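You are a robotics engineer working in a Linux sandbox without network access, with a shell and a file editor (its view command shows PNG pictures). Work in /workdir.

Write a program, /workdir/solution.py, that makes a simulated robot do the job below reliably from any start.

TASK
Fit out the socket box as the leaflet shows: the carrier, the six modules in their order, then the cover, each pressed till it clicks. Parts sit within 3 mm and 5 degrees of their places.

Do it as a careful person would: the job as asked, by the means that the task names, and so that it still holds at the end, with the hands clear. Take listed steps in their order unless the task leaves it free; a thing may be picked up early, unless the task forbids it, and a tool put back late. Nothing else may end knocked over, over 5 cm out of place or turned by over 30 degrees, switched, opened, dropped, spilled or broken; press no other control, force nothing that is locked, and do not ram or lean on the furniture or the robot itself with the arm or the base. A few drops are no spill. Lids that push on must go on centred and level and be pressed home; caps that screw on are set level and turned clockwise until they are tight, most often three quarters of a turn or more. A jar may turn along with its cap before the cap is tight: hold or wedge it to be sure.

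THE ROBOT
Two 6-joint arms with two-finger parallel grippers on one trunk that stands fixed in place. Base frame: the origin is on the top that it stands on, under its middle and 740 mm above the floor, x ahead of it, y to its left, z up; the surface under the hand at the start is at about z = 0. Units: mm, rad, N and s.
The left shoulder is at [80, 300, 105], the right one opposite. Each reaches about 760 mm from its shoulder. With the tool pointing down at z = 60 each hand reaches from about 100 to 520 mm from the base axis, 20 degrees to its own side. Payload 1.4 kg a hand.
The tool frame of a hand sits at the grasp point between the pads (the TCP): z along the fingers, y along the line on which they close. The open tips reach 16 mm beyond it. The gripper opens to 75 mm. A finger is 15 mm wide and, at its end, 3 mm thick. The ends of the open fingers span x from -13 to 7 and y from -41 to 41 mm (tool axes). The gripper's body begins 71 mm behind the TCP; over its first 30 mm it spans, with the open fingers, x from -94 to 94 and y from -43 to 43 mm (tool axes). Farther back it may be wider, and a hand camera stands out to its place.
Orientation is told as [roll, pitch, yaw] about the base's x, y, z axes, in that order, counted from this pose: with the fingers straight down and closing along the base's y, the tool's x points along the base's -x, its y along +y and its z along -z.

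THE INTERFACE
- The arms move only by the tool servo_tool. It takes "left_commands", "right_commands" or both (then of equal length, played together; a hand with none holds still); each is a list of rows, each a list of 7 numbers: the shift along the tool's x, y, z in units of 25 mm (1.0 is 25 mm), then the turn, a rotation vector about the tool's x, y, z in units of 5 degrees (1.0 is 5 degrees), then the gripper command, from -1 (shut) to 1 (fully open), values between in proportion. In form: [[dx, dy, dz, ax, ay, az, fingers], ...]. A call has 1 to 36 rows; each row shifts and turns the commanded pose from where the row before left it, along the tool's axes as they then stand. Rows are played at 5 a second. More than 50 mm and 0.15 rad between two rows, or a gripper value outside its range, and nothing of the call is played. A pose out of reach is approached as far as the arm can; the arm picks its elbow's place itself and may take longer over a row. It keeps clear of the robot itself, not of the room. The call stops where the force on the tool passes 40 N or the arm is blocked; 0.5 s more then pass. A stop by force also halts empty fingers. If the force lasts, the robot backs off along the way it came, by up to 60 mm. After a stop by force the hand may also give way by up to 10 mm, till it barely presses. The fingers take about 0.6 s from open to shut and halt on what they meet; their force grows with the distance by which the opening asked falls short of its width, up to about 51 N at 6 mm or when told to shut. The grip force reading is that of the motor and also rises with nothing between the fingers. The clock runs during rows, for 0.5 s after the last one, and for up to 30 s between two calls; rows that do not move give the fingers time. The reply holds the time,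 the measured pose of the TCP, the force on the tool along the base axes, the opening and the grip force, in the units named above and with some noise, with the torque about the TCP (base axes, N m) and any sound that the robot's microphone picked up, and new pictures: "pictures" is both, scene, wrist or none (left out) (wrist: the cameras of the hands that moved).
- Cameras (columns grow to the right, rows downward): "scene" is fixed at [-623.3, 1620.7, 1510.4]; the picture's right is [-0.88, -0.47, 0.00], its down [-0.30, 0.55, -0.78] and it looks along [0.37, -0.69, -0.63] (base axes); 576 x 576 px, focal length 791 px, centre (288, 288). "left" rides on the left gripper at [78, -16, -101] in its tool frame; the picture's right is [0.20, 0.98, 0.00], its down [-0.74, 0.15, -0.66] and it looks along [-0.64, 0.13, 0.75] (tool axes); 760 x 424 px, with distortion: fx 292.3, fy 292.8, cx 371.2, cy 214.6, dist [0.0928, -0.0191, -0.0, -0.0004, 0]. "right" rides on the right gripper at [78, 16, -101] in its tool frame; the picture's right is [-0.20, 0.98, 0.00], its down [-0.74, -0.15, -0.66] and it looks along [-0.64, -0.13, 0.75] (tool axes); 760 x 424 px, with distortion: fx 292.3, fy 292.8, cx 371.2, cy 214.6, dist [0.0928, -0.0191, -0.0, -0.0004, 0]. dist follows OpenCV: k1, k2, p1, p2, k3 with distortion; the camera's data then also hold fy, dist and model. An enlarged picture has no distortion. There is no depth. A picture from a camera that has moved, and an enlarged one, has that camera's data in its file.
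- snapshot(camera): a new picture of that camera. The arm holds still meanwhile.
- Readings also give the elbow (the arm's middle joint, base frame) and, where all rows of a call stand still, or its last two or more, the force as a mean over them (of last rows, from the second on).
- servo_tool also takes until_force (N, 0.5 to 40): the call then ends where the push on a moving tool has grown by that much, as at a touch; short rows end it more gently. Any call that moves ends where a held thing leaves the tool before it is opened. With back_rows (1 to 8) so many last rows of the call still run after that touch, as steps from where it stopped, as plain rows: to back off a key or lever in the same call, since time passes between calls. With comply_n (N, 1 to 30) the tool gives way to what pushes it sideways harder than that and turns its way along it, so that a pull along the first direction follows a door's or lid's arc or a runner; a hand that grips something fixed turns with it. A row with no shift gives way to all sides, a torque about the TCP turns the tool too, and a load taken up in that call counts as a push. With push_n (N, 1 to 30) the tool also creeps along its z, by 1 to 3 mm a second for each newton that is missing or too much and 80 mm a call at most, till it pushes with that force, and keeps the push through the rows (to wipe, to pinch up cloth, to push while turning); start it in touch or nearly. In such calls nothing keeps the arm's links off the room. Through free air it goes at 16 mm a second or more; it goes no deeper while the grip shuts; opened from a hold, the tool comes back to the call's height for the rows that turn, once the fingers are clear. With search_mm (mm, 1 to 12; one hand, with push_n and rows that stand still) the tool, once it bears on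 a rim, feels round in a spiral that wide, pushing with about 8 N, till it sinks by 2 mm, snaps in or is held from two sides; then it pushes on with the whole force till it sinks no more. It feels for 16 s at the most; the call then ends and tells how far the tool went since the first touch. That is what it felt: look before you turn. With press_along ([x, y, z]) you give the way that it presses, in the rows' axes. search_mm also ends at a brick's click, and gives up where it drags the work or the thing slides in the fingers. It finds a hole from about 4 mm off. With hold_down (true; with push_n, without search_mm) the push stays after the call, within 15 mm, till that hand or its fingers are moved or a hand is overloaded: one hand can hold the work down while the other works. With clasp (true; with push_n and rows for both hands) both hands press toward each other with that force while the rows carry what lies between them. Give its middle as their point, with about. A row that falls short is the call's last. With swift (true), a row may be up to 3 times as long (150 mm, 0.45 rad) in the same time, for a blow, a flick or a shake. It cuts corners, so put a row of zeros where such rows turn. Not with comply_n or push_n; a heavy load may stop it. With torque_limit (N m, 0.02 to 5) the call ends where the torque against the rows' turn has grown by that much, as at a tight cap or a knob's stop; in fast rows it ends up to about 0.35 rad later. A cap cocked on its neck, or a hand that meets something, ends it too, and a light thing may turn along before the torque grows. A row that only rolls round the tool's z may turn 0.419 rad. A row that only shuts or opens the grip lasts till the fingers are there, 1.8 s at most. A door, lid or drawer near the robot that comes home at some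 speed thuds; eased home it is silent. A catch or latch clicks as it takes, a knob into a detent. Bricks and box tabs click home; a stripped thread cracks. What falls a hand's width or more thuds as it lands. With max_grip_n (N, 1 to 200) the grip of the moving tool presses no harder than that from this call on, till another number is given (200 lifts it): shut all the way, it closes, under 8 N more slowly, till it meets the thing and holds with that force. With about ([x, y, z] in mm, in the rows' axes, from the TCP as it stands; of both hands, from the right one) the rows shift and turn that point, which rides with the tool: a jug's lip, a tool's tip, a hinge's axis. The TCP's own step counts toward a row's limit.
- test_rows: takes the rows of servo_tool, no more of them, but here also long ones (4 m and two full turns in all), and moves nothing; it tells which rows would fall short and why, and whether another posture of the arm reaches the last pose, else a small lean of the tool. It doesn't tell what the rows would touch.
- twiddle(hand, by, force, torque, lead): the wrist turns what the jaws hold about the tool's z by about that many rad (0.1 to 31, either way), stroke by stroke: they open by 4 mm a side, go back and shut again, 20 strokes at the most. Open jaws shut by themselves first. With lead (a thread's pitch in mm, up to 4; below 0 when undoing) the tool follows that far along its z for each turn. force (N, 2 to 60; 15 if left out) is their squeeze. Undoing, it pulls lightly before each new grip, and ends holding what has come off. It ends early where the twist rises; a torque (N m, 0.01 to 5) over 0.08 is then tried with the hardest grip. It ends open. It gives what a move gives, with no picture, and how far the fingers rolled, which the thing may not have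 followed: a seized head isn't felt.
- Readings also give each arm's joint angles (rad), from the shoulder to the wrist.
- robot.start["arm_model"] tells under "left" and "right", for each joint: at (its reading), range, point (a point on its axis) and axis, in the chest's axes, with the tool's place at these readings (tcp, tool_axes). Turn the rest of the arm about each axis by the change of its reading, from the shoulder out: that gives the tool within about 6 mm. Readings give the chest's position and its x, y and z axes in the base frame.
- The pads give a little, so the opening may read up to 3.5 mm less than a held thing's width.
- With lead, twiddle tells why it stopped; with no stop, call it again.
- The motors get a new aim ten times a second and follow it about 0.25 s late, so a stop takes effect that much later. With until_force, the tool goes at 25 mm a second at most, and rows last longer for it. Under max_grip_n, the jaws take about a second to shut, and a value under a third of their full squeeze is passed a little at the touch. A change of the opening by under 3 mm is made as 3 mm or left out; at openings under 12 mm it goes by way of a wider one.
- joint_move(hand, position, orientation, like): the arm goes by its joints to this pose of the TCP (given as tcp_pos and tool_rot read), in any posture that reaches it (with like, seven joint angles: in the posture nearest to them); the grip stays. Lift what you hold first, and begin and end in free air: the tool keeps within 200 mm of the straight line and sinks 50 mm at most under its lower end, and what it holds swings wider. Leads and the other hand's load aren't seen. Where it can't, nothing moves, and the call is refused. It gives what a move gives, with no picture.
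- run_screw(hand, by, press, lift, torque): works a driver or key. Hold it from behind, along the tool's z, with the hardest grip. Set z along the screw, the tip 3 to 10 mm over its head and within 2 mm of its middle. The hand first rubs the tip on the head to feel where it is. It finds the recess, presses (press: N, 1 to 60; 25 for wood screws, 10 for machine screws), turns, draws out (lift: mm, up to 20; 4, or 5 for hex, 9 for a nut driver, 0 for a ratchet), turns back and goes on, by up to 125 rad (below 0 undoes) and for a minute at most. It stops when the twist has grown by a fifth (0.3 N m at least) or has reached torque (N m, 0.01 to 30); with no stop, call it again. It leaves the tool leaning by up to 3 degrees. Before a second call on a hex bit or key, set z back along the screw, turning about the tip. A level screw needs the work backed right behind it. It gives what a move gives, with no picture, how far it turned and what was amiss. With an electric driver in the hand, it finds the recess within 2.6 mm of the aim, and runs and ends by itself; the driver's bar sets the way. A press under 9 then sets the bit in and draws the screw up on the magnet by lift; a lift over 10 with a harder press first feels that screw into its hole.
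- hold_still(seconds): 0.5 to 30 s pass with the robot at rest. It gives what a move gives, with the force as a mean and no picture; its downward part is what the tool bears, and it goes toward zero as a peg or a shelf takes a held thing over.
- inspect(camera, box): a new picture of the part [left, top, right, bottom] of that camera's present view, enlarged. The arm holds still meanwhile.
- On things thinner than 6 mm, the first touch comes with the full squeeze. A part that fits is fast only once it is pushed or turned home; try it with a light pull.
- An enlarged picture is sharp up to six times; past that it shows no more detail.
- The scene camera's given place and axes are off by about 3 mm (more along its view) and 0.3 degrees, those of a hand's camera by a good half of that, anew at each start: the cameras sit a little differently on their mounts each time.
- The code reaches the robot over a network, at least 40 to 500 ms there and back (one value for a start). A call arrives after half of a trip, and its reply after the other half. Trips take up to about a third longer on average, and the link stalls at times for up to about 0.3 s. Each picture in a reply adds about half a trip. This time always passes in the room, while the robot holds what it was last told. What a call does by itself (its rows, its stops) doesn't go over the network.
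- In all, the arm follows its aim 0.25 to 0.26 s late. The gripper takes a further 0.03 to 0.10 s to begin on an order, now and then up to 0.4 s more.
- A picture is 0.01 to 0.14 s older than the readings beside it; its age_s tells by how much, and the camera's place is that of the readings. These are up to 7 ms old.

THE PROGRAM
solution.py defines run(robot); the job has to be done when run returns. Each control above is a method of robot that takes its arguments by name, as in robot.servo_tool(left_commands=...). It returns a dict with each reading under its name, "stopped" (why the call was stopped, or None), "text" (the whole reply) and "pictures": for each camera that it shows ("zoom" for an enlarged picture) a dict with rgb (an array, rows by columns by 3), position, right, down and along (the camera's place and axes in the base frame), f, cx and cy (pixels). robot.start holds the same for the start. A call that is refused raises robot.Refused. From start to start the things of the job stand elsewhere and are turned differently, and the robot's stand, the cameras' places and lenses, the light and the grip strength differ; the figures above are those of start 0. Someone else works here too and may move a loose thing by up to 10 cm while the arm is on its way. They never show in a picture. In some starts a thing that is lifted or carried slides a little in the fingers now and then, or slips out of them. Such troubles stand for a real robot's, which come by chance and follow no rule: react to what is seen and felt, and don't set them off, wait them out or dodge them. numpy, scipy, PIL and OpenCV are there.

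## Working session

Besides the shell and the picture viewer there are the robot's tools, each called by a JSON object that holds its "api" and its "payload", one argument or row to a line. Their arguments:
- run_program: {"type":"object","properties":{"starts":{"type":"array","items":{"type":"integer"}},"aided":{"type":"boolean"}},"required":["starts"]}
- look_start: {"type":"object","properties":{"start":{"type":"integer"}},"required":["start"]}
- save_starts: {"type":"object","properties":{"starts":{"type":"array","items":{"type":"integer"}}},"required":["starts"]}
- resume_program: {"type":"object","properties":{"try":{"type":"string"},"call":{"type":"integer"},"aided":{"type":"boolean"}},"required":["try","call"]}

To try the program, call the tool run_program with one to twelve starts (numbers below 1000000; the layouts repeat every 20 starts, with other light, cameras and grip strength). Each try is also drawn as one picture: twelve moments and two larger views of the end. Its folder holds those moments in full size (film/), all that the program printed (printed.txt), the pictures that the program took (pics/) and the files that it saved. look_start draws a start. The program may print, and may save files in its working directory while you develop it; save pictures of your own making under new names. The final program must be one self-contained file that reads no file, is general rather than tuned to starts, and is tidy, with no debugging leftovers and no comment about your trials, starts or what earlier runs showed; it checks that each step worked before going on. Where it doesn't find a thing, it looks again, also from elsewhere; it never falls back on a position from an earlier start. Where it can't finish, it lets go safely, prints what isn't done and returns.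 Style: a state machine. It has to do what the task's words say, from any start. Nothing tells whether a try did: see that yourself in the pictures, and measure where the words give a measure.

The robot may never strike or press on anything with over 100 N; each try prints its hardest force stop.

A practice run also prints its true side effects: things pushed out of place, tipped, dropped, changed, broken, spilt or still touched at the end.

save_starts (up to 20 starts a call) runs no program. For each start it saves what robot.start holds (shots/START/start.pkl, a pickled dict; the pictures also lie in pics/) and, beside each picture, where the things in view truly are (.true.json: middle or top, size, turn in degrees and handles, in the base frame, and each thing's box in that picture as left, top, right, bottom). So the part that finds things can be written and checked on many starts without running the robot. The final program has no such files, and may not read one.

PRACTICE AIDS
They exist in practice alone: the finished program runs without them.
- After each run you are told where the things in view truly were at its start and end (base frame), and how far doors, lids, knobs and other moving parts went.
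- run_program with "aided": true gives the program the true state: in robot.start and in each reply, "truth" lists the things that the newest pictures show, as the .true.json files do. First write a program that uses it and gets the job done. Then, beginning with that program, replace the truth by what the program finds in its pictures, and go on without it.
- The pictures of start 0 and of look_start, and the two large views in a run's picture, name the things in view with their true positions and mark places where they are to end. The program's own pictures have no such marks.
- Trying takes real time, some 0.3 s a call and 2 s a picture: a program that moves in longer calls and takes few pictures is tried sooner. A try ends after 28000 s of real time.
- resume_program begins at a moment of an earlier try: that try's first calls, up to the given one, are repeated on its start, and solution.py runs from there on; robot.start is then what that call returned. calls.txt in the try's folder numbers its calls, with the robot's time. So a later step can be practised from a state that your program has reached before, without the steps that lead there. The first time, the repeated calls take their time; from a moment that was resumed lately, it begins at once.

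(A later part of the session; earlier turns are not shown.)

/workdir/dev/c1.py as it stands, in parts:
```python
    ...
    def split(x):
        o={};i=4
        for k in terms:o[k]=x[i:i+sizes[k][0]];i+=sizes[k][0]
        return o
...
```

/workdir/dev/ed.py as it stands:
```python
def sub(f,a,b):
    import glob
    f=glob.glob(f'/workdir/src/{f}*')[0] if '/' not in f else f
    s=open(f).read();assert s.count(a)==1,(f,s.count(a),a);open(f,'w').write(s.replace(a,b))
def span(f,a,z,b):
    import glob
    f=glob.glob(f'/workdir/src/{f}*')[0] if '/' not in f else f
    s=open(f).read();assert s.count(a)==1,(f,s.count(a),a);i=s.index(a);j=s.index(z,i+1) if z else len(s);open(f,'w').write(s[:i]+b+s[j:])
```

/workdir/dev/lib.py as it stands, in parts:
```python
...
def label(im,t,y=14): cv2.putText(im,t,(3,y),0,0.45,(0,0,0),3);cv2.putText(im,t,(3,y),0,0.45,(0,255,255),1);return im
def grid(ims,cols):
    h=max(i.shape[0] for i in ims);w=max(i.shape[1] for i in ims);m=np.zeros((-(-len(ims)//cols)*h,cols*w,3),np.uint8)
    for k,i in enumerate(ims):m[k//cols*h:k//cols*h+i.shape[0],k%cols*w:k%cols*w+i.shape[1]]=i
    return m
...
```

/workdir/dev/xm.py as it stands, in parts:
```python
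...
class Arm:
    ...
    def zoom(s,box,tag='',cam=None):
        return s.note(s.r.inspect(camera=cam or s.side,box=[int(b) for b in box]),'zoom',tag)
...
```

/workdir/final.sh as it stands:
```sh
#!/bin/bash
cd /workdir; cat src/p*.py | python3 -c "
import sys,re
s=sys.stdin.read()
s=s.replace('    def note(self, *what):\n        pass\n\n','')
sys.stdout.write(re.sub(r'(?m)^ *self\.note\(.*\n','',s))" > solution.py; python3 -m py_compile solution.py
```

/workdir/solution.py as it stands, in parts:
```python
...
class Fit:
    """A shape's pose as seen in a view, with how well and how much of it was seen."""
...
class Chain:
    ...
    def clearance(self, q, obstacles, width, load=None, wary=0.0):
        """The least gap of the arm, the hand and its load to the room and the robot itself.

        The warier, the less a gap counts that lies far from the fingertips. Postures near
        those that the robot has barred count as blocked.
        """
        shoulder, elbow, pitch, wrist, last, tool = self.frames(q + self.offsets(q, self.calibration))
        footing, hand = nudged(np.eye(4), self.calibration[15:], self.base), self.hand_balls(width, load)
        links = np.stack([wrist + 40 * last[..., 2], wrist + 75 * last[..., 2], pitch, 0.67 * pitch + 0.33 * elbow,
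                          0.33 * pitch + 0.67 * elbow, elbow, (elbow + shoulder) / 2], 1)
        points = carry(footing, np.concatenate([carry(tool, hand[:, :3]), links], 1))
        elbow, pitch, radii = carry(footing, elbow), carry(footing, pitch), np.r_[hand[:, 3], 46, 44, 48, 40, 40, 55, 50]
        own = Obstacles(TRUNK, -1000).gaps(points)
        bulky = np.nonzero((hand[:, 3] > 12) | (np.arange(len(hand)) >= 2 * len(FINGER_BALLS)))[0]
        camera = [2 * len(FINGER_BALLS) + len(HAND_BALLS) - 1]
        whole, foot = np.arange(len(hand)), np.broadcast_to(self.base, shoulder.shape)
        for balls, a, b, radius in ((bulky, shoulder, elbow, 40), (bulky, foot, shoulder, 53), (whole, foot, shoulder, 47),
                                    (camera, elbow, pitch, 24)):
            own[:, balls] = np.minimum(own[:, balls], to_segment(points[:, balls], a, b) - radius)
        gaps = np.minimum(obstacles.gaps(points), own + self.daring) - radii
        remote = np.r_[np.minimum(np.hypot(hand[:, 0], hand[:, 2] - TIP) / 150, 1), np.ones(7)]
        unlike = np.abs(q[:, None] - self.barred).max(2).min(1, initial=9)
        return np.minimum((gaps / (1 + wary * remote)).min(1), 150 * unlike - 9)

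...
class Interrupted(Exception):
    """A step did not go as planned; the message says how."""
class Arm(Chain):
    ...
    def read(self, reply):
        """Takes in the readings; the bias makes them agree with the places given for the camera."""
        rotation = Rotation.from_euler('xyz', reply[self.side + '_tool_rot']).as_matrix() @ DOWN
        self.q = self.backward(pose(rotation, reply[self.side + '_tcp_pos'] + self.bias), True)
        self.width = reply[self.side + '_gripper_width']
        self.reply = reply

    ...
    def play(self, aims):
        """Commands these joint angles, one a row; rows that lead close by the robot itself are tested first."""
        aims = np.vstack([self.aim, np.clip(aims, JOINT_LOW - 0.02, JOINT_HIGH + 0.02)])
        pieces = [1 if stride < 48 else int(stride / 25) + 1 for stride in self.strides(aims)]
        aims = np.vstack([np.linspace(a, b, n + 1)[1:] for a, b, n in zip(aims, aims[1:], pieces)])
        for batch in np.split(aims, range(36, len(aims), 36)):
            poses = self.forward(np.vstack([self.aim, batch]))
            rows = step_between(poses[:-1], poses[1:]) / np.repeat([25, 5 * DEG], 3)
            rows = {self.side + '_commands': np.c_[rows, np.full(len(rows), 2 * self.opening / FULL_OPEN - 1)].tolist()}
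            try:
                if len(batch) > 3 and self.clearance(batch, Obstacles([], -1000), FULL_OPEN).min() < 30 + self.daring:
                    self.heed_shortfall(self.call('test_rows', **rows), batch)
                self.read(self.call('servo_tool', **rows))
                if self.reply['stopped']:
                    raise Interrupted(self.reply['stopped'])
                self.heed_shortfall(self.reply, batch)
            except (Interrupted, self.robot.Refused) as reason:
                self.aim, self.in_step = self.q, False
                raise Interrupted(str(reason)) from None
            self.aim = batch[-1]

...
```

```bash
cd /workdir && cat > /tmp/e.py <<'EOF'
exec(open('/workdir/dev/ed.py').read())
sub('p5',"""            self.aim, self.in_step = self.q, False
            raise Interrupted('the arm fell short')""","""            self.aim, self.in_step, self.barred = self.q, False, np.vstack([self.barred, corners[-1]])
            raise Interrupted('the arm fell short')""")
sub('p3',"""        The warier, the less a gap counts that lies far from the fingertips. Postures near
        those that the robot has barred count as blocked.""","""        The warier, the less a gap counts that lies far from the fingertips. Postures near
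        those that the arm could not take count as blocked.""")
EOF
python3 /tmp/e.py; ./final.sh; python3 dev/unused.py; sed -n 1085p solution.py
```

```text
long lines [(1085, 136)]
            merit = np.mean([Fit(other, shape, placed, (1.5, 1.5, 1.5, 0.01, 0.01, 0.01), (2, 1.3, 0.8, 0.6)).score for other in views])
```

```bash
cd /workdir && cat > /tmp/e.py <<'EOF'
exec(open('/workdir/dev/ed.py').read())
sub('p4',"""            merit = np.mean([Fit(other, shape, placed, (1.5, 1.5, 1.5, 0.01, 0.01, 0.01), (2, 1.3, 0.8, 0.6)).score for other in views])
""","""            merit = np.mean([Fit(other, shape, placed, np.repeat([1.5, 0.01], 3), (2, 1.3, 0.8, 0.6)).score for other in views])
""")
EOF
python3 /tmp/e.py; ./final.sh; python3 dev/unused.py; cp solution.py dev/final_044.py
```

```text
long lines []
```

{"api": "run_program", "payload": {
  "starts": [136,137,138,139,140,141,143,144,145,146,147,148]
}}

```text
start 136: the program ran to its end; ended at 985 s after 585 calls; force stops 1, the hardest at 40 N; side effects: none; picture: runs/044_start136/film.png
truly, at the start (base frame, mm): socket box middle [308.0, -22.0, 29.0], turned -7.0 degrees; carrier frame middle [247.0, 263.0, 16.0], turned 94.0 degrees; white power socket middle [442.0, -327.0, 25.0], turned -60.0 degrees; black rocker module middle [427.0, -395.0, 20.0], turned 126.0 degrees; yellow charger module middle [345.0, -305.0, 20.0], turned 38.0 degrees; green pilot light middle [408.0, -230.0, 20.0], turned 25.0 degrees; blue dimmer module middle [321.0, -195.0, 16.0], turned 90.0 degrees; red power socket middle [251.0, -315.0, 28.0], turned 22.0 degrees; cover frame middle [361.0, 255.0, 19.0], turned 113.0 degrees; socket module board middle [330.0, -320.0, 5.0], turned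 -90.0 degrees; socket cover board middle [314.0, 212.0, 5.0], turned -85.0 degrees; socket strip leaflet middle [572.0, 33.0, 133.0], turned -89.0 degrees
truly, at the end (base frame, mm): socket box middle [308.0, -22.0, 29.0], turned -7.0 degrees; carrier frame middle [308.0, -22.0, 59.0], turned 172.0 degrees; white power socket middle [239.0, -13.0, 61.0], turned -8.0 degrees; black rocker module middle [273.0, -17.0, 62.0], turned 173.0 degrees; yellow charger module middle [296.0, -21.0, 61.0], turned 172.0 degrees; green pilot light middle [320.0, -23.0, 62.0], turned 173.0 degrees; blue dimmer module middle [343.0, -26.0, 64.0], turned 173.0 degrees; red power socket middle [377.0, -31.0, 61.0], turned -7.0 degrees; cover frame middle [308.0, -22.0, 68.0], turned 172.0 degrees; socket module board middle [330.0, -320.0, 5.0], turned -90.0 degrees; socket cover board middle [314.0, 212.0, 5.0], turned -85.0 degrees
All parts are fitted.

start 137: the program ran to its end; ended at 1367 s after 778 calls; force stops 0; side effects: none; picture: runs/044_start137/film.png
truly, at the start (base frame, mm): socket box middle [262.0, -22.0, 29.0], turned -95.0 degrees; carrier frame middle [326.0, 217.0, 16.0], turned 169.0 degrees; white power socket middle [400.0, -391.0, 28.0], turned -139.0 degrees; black rocker module middle [226.0, -246.0, 19.0], turned -169.0 degrees; yellow charger module middle [311.0, -394.0, 20.0], turned -111.0 degrees; green pilot light middle [353.0, -218.0, 20.0], turned 9.0 degrees; blue dimmer module middle [425.0, -255.0, 20.0], turned 97.0 degrees; red power socket middle [212.0, -314.0, 24.0], turned 172.0 degrees; cover frame middle [423.0, 299.0, 19.0], turned 178.0 degrees; socket cover board middle [327.0, 309.0,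 5.0], turned -95.0 degrees; socket module board middle [330.0, -320.0, 5.0], turned -90.0 degrees; socket strip leaflet middle [570.0, -47.0, 133.0], turned -90.0 degrees
truly, at the end (base frame, mm): socket box middle [262.0, -22.0, 29.0], turned -95.0 degrees; carrier frame middle [262.0, -22.0, 59.0], turned 85.0 degrees; white power socket middle [268.0, 48.0, 61.0], turned -95.0 degrees; black rocker module middle [265.0, 13.0, 62.0], turned 85.0 degrees; yellow charger module middle [263.0, -10.0, 61.0], turned -95.0 degrees; green pilot light middle [261.0, -33.0, 63.0], turned -95.0 degrees; blue dimmer module middle [259.0, -57.0, 64.0], turned -95.0 degrees; red power socket middle [256.0, -92.0, 61.0], turned 85.0 degrees; cover frame middle [262.0, -22.0, 68.0], turned 85.0 degrees; socket module board middle [330.0, -320.0, 5.0], turned -90.0 degrees; socket cover board middle [327.0, 309.0, 5.0], turned -95.0 degrees
Setback in approach: stopped in row 9 (right hand): the held thing left the tool; the commanded pose is now the measured one.
Setback in lower: the blue dimmer did not go in.
All parts are fitted.

start 138: the program ran to its end; ended at 1081 s after 594 calls; force stops 0; side effects: none; picture: runs/044_start138/film.png
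truly, at the start (base frame, mm): socket box middle [248.0, 35.0, 29.0], turned 179.0 degrees; carrier frame middle [212.0, 253.0, 16.0], turned 56.0 degrees; white power socket middle [393.0, -270.0, 25.0], turned -93.0 degrees; black rocker module middle [166.0, -291.0, 17.0], turned -180.0 degrees; yellow charger module middle [249.0, -274.0, 20.0], turned 88.0 degrees; green pilot light middle [299.0, -180.0, 20.0], turned 173.0 degrees; blue dimmer module middle [228.0, -161.0, 20.0], turned 93.0 degrees; red power socket middle [340.0, -100.0, 26.0], turned 138.0 degrees; cover frame middle [333.0, 333.0, 19.0], turned -84.0 degrees; socket cover board middle [282.0, 327.0, 5.0], turned -84.0 degrees; socket module board middle [280.0, -220.0, 5.0], turned -90.0 degrees; socket strip leaflet middle [527.0, 103.0, 133.0], turned -91.0 degrees
truly, at the end (base frame, mm): socket box middle [248.0, 35.0, 29.0], turned 179.0 degrees; carrier frame middle [248.0, 35.0, 59.0], turned -2.0 degrees; white power socket middle [318.0, 33.0, 61.0], turned -2.0 degrees; black rocker module middle [283.0, 34.0, 62.0], turned 178.0 degrees; yellow charger module middle [259.0, 35.0, 61.0], turned -1.0 degrees; green pilot light middle [236.0, 35.0, 62.0], turned 179.0 degrees; blue dimmer module middle [212.0, 36.0, 64.0], turned -2.0 degrees; red power socket middle [178.0, 37.0, 61.0], turned 178.0 degrees; cover frame middle [248.0, 35.0, 68.0], turned -2.0 degrees; socket cover board middle [282.0, 327.0, 5.0], turned -84.0 degrees; socket module board middle [280.0, -220.0, 5.0], turned -90.0 degrees
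All parts are fitted.

start 139: the program ran to its end; ended at 1488 s after 727 calls; force stops 0; side effects: none; picture: runs/044_start139/film.png
truly, at the start (base frame, mm): socket box middle [289.0, 26.0, 29.0], turned 152.0 degrees; carrier frame middle [221.0, 397.0, 15.0], turned -83.0 degrees; white power socket middle [433.0, -320.0, 28.0], turned 109.0 degrees; black rocker module middle [228.0, -335.0, 17.0], turned -159.0 degrees; yellow charger module middle [298.0, -327.0, 20.0], turned -4.0 degrees; green pilot light middle [283.0, -199.0, 20.0], turned -63.0 degrees; blue dimmer module middle [207.0, -183.0, 16.0], turned -174.0 degrees; red power socket middle [363.0, -215.0, 28.0], turned -47.0 degrees; cover frame middle [438.0, 384.0, 19.0], turned -165.0 degrees; socket cover board middle [329.0, 322.0, 5.0], turned -92.0 degrees; socket module board middle [331.0, -266.0, 5.0], turned -84.0 degrees; socket strip leaflet middle [577.0, 86.0, 133.0], turned -93.0 degrees
truly, at the end (base frame, mm): socket box middle [289.0, 26.0, 29.0], turned 152.0 degrees; carrier frame middle [289.0, 26.0, 59.0], turned 152.0 degrees; white power socket middle [350.0, -7.0, 61.0], turned 151.0 degrees; black rocker module middle [320.0, 10.0, 63.0], turned 152.0 degrees; yellow charger module middle [299.0, 21.0, 61.0], turned 152.0 degrees; green pilot light middle [278.0, 32.0, 62.0], turned 152.0 degrees; blue dimmer module middle [257.0, 43.0, 65.0], turned 152.0 degrees; red power socket middle [227.0, 60.0, 61.0], turned -28.0 degrees; cover frame middle [289.0, 26.0, 68.0], turned 152.0 degrees; socket cover board middle [329.0, 322.0, 5.0], turned -92.0 degrees; socket module board middle [331.0, -266.0, 5.0], turned -84.0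 degrees
Setback in survey: the box is not where it was.
All parts are fitted.

start 140: the program ran to its end; ended at 1072 s after 611 calls; force stops 0; side effects: none; picture: runs/044_start140/film.png
truly, at the start (base frame, mm): socket box middle [244.0, 71.0, 29.0], turned -44.0 degrees; carrier frame middle [175.0, 425.0, 16.0], turned -20.0 degrees; white power socket middle [302.0, -226.0, 28.0], turned 18.0 degrees; black rocker module middle [367.0, -287.0, 20.0], turned -16.0 degrees; yellow charger module middle [267.0, -337.0, 20.0], turned -159.0 degrees; green pilot light middle [383.0, -189.0, 20.0], turned 91.0 degrees; blue dimmer module middle [173.0, -153.0, 17.0], turned -180.0 degrees; red power socket middle [173.0, -259.0, 25.0], turned -178.0 degrees; cover frame middle [324.0, 377.0, 19.0], turned -94.0 degrees; socket module board middle [286.0, -246.0, 5.0], turned -90.0 degrees; socket cover board middle [272.0, 381.0, 5.0], turned -94.0 degrees; socket strip leaflet middle [518.0, 85.0, 133.0], turned -91.0 degrees
truly, at the end (base frame, mm): socket box middle [244.0, 71.0, 29.0], turned -44.0 degrees; carrier frame middle [244.0, 71.0, 59.0], turned -44.0 degrees; white power socket middle [193.0, 120.0, 61.0], turned -44.0 degrees; black rocker module middle [218.0, 95.0, 62.0], turned -44.0 degrees; yellow charger module middle [235.0, 79.0, 61.0], turned -44.0 degrees; green pilot light middle [252.0, 63.0, 62.0], turned -44.0 degrees; blue dimmer module middle [269.0, 47.0, 64.0], turned 137.0 degrees; red power socket middle [295.0, 23.0, 61.0], turned -43.0 degrees; cover frame middle [244.0, 71.0, 68.0], turned 137.0 degrees; socket cover board middle [272.0, 381.0, 5.0], turned -94.0 degrees; socket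 module board middle [286.0, -246.0, 5.0], turned -90.0 degrees
All parts are fitted.

start 141: the program ran to its end; ended at 1015 s after 586 calls; force stops 0; side effects: none; picture: runs/044_start141/film.png
truly, at the start (base frame, mm): socket box middle [315.0, 24.0, 29.0], turned -130.0 degrees; carrier frame middle [238.0, 281.0, 16.0], turned 144.0 degrees; white power socket middle [400.0, -332.0, 28.0], turned 165.0 degrees; black rocker module middle [229.0, -170.0, 20.0], turned 163.0 degrees; yellow charger module middle [293.0, -194.0, 20.0], turned 120.0 degrees; green pilot light middle [380.0, -195.0, 29.0], turned -90.0 degrees; blue dimmer module middle [336.0, -291.0, 20.0], turned 12.0 degrees; red power socket middle [254.0, -275.0, 28.0], turned 135.0 degrees; cover frame middle [439.0, 385.0, 19.0], turned 54.0 degrees; socket cover board middle [333.0, 322.0, 5.0], turned -93.0 degrees; socket module board middle [330.0, -270.0, 5.0], turned -90.0 degrees; socket strip leaflet middle [574.0, 39.0, 133.0], turned -88.0 degrees
truly, at the end (base frame, mm): socket box middle [315.0, 24.0, 29.0], turned -130.0 degrees; carrier frame middle [315.0, 24.0, 59.0], turned -130.0 degrees; white power socket middle [360.0, 77.0, 61.0], turned -130.0 degrees; black rocker module middle [338.0, 51.0, 62.0], turned -130.0 degrees; yellow charger module middle [323.0, 33.0, 62.0], turned -130.0 degrees; green pilot light middle [308.0, 15.0, 62.0], turned -130.0 degrees; blue dimmer module middle [292.0, -3.0, 64.0], turned -130.0 degrees; red power socket middle [270.0, -30.0, 61.0], turned -130.0 degrees; cover frame middle [315.0, 24.0, 68.0], turned 50.0 degrees; socket cover board middle [333.0, 322.0, 5.0], turned -93.0 degrees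; socket module board middle [330.0, -270.0, 5.0], turned -90.0 degrees
All parts are fitted.

start 143: the program ran to its end; ended at 983 s after 531 calls; force stops 0; side effects: none; picture: runs/044_start143/film.png
truly, at the start (base frame, mm): socket box middle [278.0, -32.0, 29.0], turned 2.0 degrees; carrier frame middle [267.0, 339.0, 16.0], turned 109.0 degrees; white power socket middle [383.0, -428.0, 26.0], turned 147.0 degrees; black rocker module middle [381.0, -213.0, 20.0], turned 38.0 degrees; yellow charger module middle [293.0, -399.0, 20.0], turned -20.0 degrees; green pilot light middle [431.0, -276.0, 17.0], turned 2.0 degrees; blue dimmer module middle [432.0, -343.0, 17.0], turned 2.0 degrees; red power socket middle [332.0, -317.0, 28.0], turned 106.0 degrees; cover frame middle [437.0, 319.0, 19.0], turned -140.0 degrees; socket cover board middle [341.0, 296.0, 5.0], turned -90.0 degrees; socket module board middle [320.0, -309.0, 5.0], turned -88.0 degrees; socket strip leaflet middle [570.0, -30.0, 133.0], turned -90.0 degrees
truly, at the end (base frame, mm): socket box middle [278.0, -32.0, 29.0], turned 2.0 degrees; carrier frame middle [278.0, -32.0, 59.0], turned -178.0 degrees; white power socket middle [208.0, -34.0, 61.0], turned -178.0 degrees; black rocker module middle [243.0, -33.0, 62.0], turned -178.0 degrees; yellow charger module middle [267.0, -32.0, 61.0], turned -178.0 degrees; green pilot light middle [290.0, -31.0, 62.0], turned -178.0 degrees; blue dimmer module middle [314.0, -30.0, 64.0], turned -178.0 degrees; red power socket middle [348.0, -29.0, 61.0], turned -178.0 degrees; cover frame middle [278.0, -32.0, 68.0], turned -178.0 degrees; socket module board middle [320.0, -309.0, 5.0], turned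 -88.0 degrees; socket cover board middle [341.0, 296.0, 5.0], turned -90.0 degrees
All parts are fitted.

start 144: the program ran to its end; ended at 1060 s after 575 calls; force stops 0; side effects: none; picture: runs/044_start144/film.png
truly, at the start (base frame, mm): socket box middle [315.0, 17.0, 29.0], turned 60.0 degrees; carrier frame middle [248.0, 306.0, 16.0], turned -112.0 degrees; white power socket middle [390.0, -208.0, 28.0], turned -18.0 degrees; black rocker module middle [219.0, -382.0, 16.0], turned -180.0 degrees; yellow charger module middle [280.0, -340.0, 28.0], turned -90.0 degrees; green pilot light middle [347.0, -289.0, 20.0], turned -87.0 degrees; blue dimmer module middle [245.0, -191.0, 20.0], turned -125.0 degrees; red power socket middle [254.0, -286.0, 28.0], turned -18.0 degrees; cover frame middle [424.0, 391.0, 19.0], turned 75.0 degrees; socket cover board middle [332.0, 327.0, 5.0], turned -95.0 degrees; socket module board middle [330.0, -270.0, 5.0], turned -90.0 degrees; socket strip leaflet middle [576.0, 11.0, 133.0], turned -90.0 degrees
truly, at the end (base frame, mm): socket box middle [315.0, 17.0, 29.0], turned 60.0 degrees; carrier frame middle [315.0, 17.0, 59.0], turned -120.0 degrees; white power socket middle [280.0, -44.0, 61.0], turned 60.0 degrees; black rocker module middle [297.0, -14.0, 62.0], turned -120.0 degrees; yellow charger module middle [309.0, 7.0, 61.0], turned 60.0 degrees; green pilot light middle [321.0, 27.0, 62.0], turned -120.0 degrees; blue dimmer module middle [332.0, 47.0, 64.0], turned -120.0 degrees; red power socket middle [350.0, 77.0, 61.0], turned 59.0 degrees; cover frame middle [315.0, 17.0, 68.0], turned 60.0 degrees; socket cover board middle [332.0, 327.0, 5.0],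 turned -95.0 degrees; socket module board middle [330.0, -270.0, 5.0], turned -90.0 degrees
All parts are fitted.

start 145: the program ran to its end; ended at 1369 s after 685 calls; force stops 0; side effects: none; picture: runs/044_start145/film.png
truly, at the start (base frame, mm): socket box middle [267.0, 134.0, 29.0], turned -176.0 degrees; carrier frame middle [253.0, 432.0, 16.0], turned 52.0 degrees; white power socket middle [343.0, -325.0, 28.0], turned 104.0 degrees; black rocker module middle [284.0, -147.0, 20.0], turned -129.0 degrees; yellow charger module middle [428.0, -279.0, 16.0], turned 16.0 degrees; green pilot light middle [228.0, -116.0, 20.0], turned 164.0 degrees; blue dimmer module middle [351.0, -99.0, 17.0], turned 92.0 degrees; red power socket middle [262.0, -289.0, 28.0], turned 146.0 degrees; cover frame middle [438.0, 412.0, 19.0], turned -53.0 degrees; socket cover board middle [329.0, 386.0, 5.0], turned -92.0 degrees; socket module board middle [314.0, -221.0, 5.0], turned -88.0 degrees; socket strip leaflet middle [564.0, -20.0, 133.0], turned -90.0 degrees
truly, at the end (base frame, mm): socket box middle [267.0, 134.0, 29.0], turned -176.0 degrees; carrier frame middle [267.0, 134.0, 59.0], turned 4.0 degrees; white power socket middle [337.0, 139.0, 61.0], turned -176.0 degrees; black rocker module middle [302.0, 136.0, 62.0], turned -176.0 degrees; yellow charger module middle [279.0, 134.0, 61.0], turned -175.0 degrees; green pilot light middle [256.0, 133.0, 62.0], turned 4.0 degrees; blue dimmer module middle [232.0, 131.0, 64.0], turned -176.0 degrees; red power socket middle [198.0, 128.0, 61.0], turned -176.0 degrees; cover frame middle [267.0, 134.0, 68.0], turned -176.0 degrees; socket cover board middle [329.0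, 386.0, 5.0], turned -92.0 degrees; socket module board middle [314.0, -221.0, 5.0], turned -88.0 degrees
Setback in pick: stopped in row 9 (right hand): the held thing left the tool; the commanded pose is now the measured one.
All parts are fitted.

start 146: the program ran to its end; ended at 1272 s after 609 calls; force stops 0; side effects: none; picture: runs/044_start146/film.png
truly, at the start (base frame, mm): socket box middle [286.0, 192.0, 29.0], turned -10.0 degrees; carrier frame middle [239.0, 449.0, 16.0], turned 3.0 degrees; white power socket middle [380.0, -140.0, 28.0], turned -90.0 degrees; black rocker module middle [423.0, -66.0, 20.0], turned 99.0 degrees; yellow charger module middle [294.0, -187.0, 18.0], turned -105.0 degrees; green pilot light middle [359.0, -11.0, 20.0], turned -70.0 degrees; blue dimmer module middle [368.0, 51.0, 15.0], turned 90.0 degrees; red power socket middle [311.0, -75.0, 28.0], turned -69.0 degrees; cover frame middle [250.0, 609.0, 19.0], turned 112.0 degrees; socket strip leaflet middle [574.0, 159.0, 133.0], turned -87.0 degrees; socket module board middle [330.0, -70.0, 5.0], turned -90.0 degrees; socket cover board middle [325.0, 543.0, 5.0], turned -85.0 degrees
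truly, at the end (base frame, mm): socket box middle [286.0, 192.0, 29.0], turned -10.0 degrees; carrier frame middle [286.0, 192.0, 59.0], turned -10.0 degrees; white power socket middle [217.0, 204.0, 61.0], turned -10.0 degrees; black rocker module middle [251.0, 198.0, 62.0], turned -11.0 degrees; yellow charger module middle [275.0, 194.0, 61.0], turned 170.0 degrees; green pilot light middle [298.0, 190.0, 62.0], turned 170.0 degrees; blue dimmer module middle [321.0, 186.0, 64.0], turned 170.0 degrees; red power socket middle [355.0, 180.0, 61.0], turned -10.0 degrees; cover frame middle [286.0, 192.0, 68.0], turned -10.0 degrees; socket cover board middle [325.0, 543.0, 5.0], turned -85.0 degrees
All parts are fitted.

start 147: the program ran to its end; ended at 1234 s after 577 calls; force stops 0; side effects: none; picture: runs/044_start147/film.png
truly, at the start (base frame, mm): socket box middle [297.0, -65.0, 29.0], turned -16.0 degrees; carrier frame middle [267.0, 238.0, 16.0], turned -88.0 degrees; white power socket middle [435.0, -401.0, 25.0], turned 10.0 degrees; black rocker module middle [261.0, -260.0, 19.0], turned 76.0 degrees; yellow charger module middle [229.0, -453.0, 20.0], turned -58.0 degrees; green pilot light middle [396.0, -481.0, 20.0], turned -67.0 degrees; blue dimmer module middle [304.0, -472.0, 20.0], turned -88.0 degrees; red power socket middle [353.0, -381.0, 28.0], turned 119.0 degrees; cover frame middle [436.0, 257.0, 18.0], turned 148.0 degrees; socket cover board middle [319.0, 240.0, 5.0], turned -88.0 degrees; socket module board middle [322.0, -378.0, 5.0], turned -94.0 degrees; socket strip leaflet middle [569.0, -76.0, 133.0], turned -92.0 degrees
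truly, at the end (base frame, mm): socket box middle [297.0, -65.0, 29.0], turned -16.0 degrees; carrier frame middle [297.0, -65.0, 59.0], turned -16.0 degrees; white power socket middle [230.0, -45.0, 61.0], turned -16.0 degrees; black rocker module middle [263.0, -55.0, 62.0], turned 163.0 degrees; yellow charger module middle [286.0, -62.0, 61.0], turned 164.0 degrees; green pilot light middle [308.0, -68.0, 62.0], turned 164.0 degrees; blue dimmer module middle [331.0, -75.0, 64.0], turned 164.0 degrees; red power socket middle [364.0, -85.0, 61.0], turned 164.0 degrees; cover frame middle [297.0, -65.0, 68.0], turned 164.0 degrees; socket module board middle [322.0, -378.0, 5.0], turned -94.0 degrees; socket cover board middle [319.0, 240.0, 5.0], turned -88.0 degrees
All parts are fitted.

start 148: the program ran to its end; ended at 1121 s after 596 calls; force stops 0; side effects: none; picture: runs/044_start148/film.png
truly, at the start (base frame, mm): socket box middle [296.0, -37.0, 29.0], turned -132.0 degrees; carrier frame middle [246.0, 291.0, 16.0], turned 75.0 degrees; white power socket middle [201.0, -428.0, 24.0], turned 175.0 degrees; black rocker module middle [327.0, -380.0, 20.0], turned 11.0 degrees; yellow charger module middle [395.0, -267.0, 20.0], turned -125.0 degrees; green pilot light middle [258.0, -255.0, 20.0], turned -50.0 degrees; blue dimmer module middle [404.0, -375.0, 20.0], turned 88.0 degrees; red power socket middle [264.0, -353.0, 28.0], turned -167.0 degrees; cover frame middle [381.0, 298.0, 19.0], turned -92.0 degrees; socket cover board middle [329.0, 300.0, 5.0], turned -92.0 degrees; socket module board middle [322.0, -323.0, 5.0], turned -91.0 degrees; socket strip leaflet middle [574.0, -99.0, 133.0], turned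 -85.0 degrees
truly, at the end (base frame, mm): socket box middle [296.0, -37.0, 29.0], turned -132.0 degrees; carrier frame middle [296.0, -37.0, 59.0], turned -132.0 degrees; white power socket middle [342.0, 15.0, 61.0], turned -132.0 degrees; black rocker module middle [319.0, -11.0, 62.0], turned -132.0 degrees; yellow charger module middle [303.0, -28.0, 61.0], turned -132.0 degrees; green pilot light middle [288.0, -46.0, 62.0], turned -132.0 degrees; blue dimmer module middle [273.0, -64.0, 64.0], turned -132.0 degrees; red power socket middle [249.0, -89.0, 61.0], turned -132.0 degrees; cover frame middle [296.0, -37.0, 68.0], turned -132.0 degrees; socket module board middle [322.0, -323.0, 5.0], turned -91.0 degrees; socket cover board middle [329.0, 300.0, 5.0], turned -92.0 degrees
All parts are fitted.
```

```bash
cd /workdir && ls runs/044_start137 runs/044_start137/film | tr '\n' ' '; cat > /tmp/a.py <<'EOF'
exec(open('/workdir/dev/lib.py').read())
ims=[]
for d in sorted(glob.glob('/workdir/runs/044_start*')):
    im=cv2.imread(d+'/film.png');h,w=im.shape[:2]
    ims.append(label(im[600:1000,120:520].copy(),d[-3:]))
cv2.imwrite('/workdir/pics/a.png',grid(ims,4))
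EOF
python3 /tmp/a.py
```

```text
runs/044_start137: calls.txt film film.png pics printed.txt solution.py  runs/044_start137/film: 00_0s.png 01_33s.png 02_84s.png 03_135s.png 04_210s.png 05_317s.png 06_496s.png 07_687s.png 08_898s.png 09_1049s.png 10_1227s.png 11_1367s.png 
```

View /workdir/runs/044_start137/film.png

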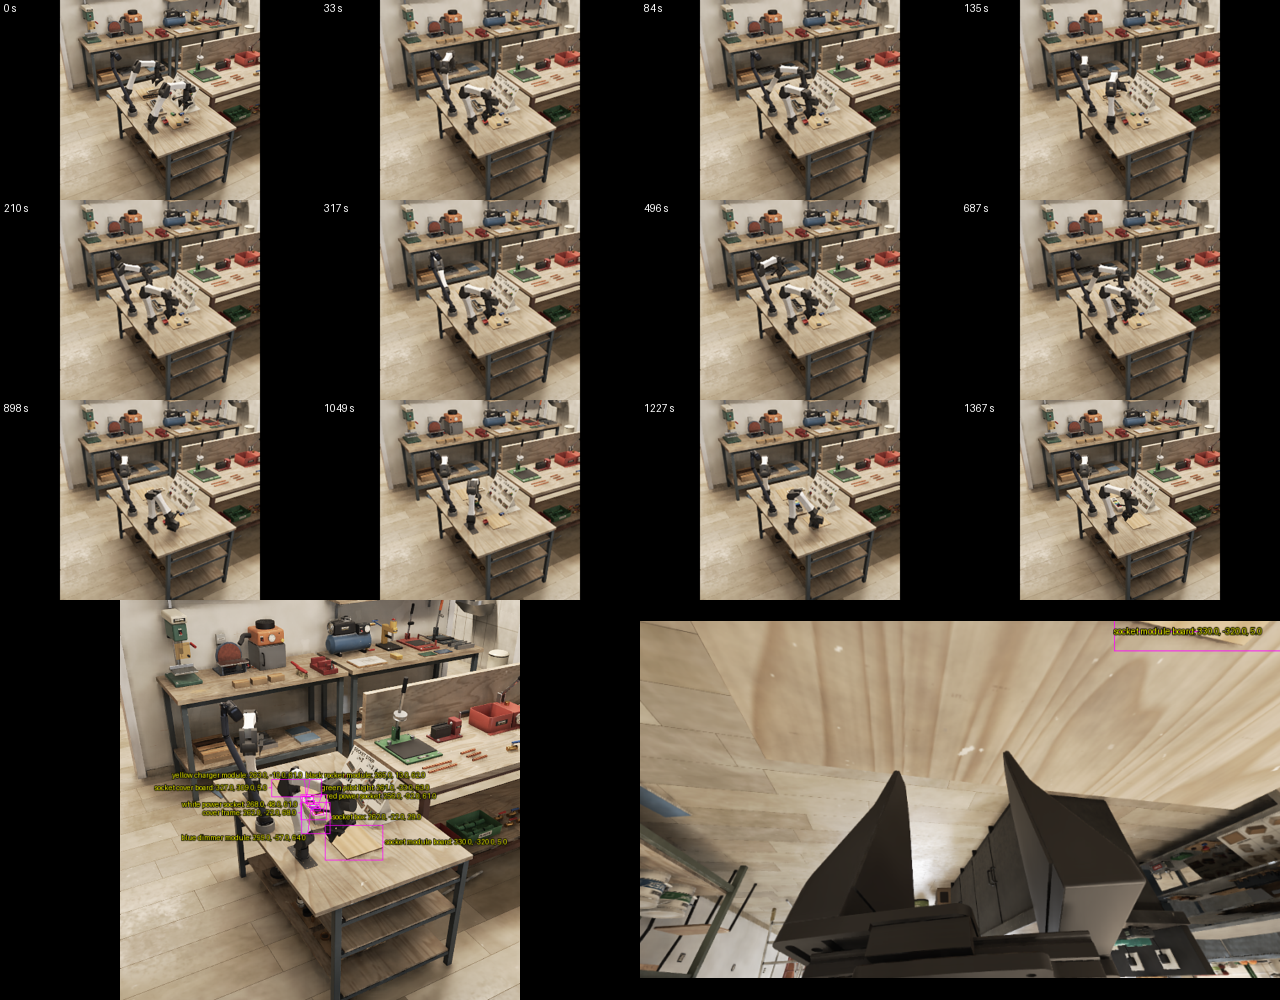

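```bash
cd /workdir && cat > dev/lastpics.py <<'EOF'
exec(open('/workdir/dev/lib.py').read())
ims=[]
for d in sorted(glob.glob(f'/workdir/runs/{sys.argv[1]}_start*')):
    f=sorted(glob.glob(d+'/pics/*zoom.png'),key=lambda f:int(os.path.basename(f).split('_')[0]))[-1]
    ims.append(label(cv2.resize(cv2.imread(f),(456,254),interpolation=cv2.INTER_AREA),d[-3:]+' '+os.path.basename(f)))
cv2.imwrite('/workdir/pics/a.png',grid(ims,3))
EOF
python3 dev/lastpics.py 044
```

```text
(no output)
```

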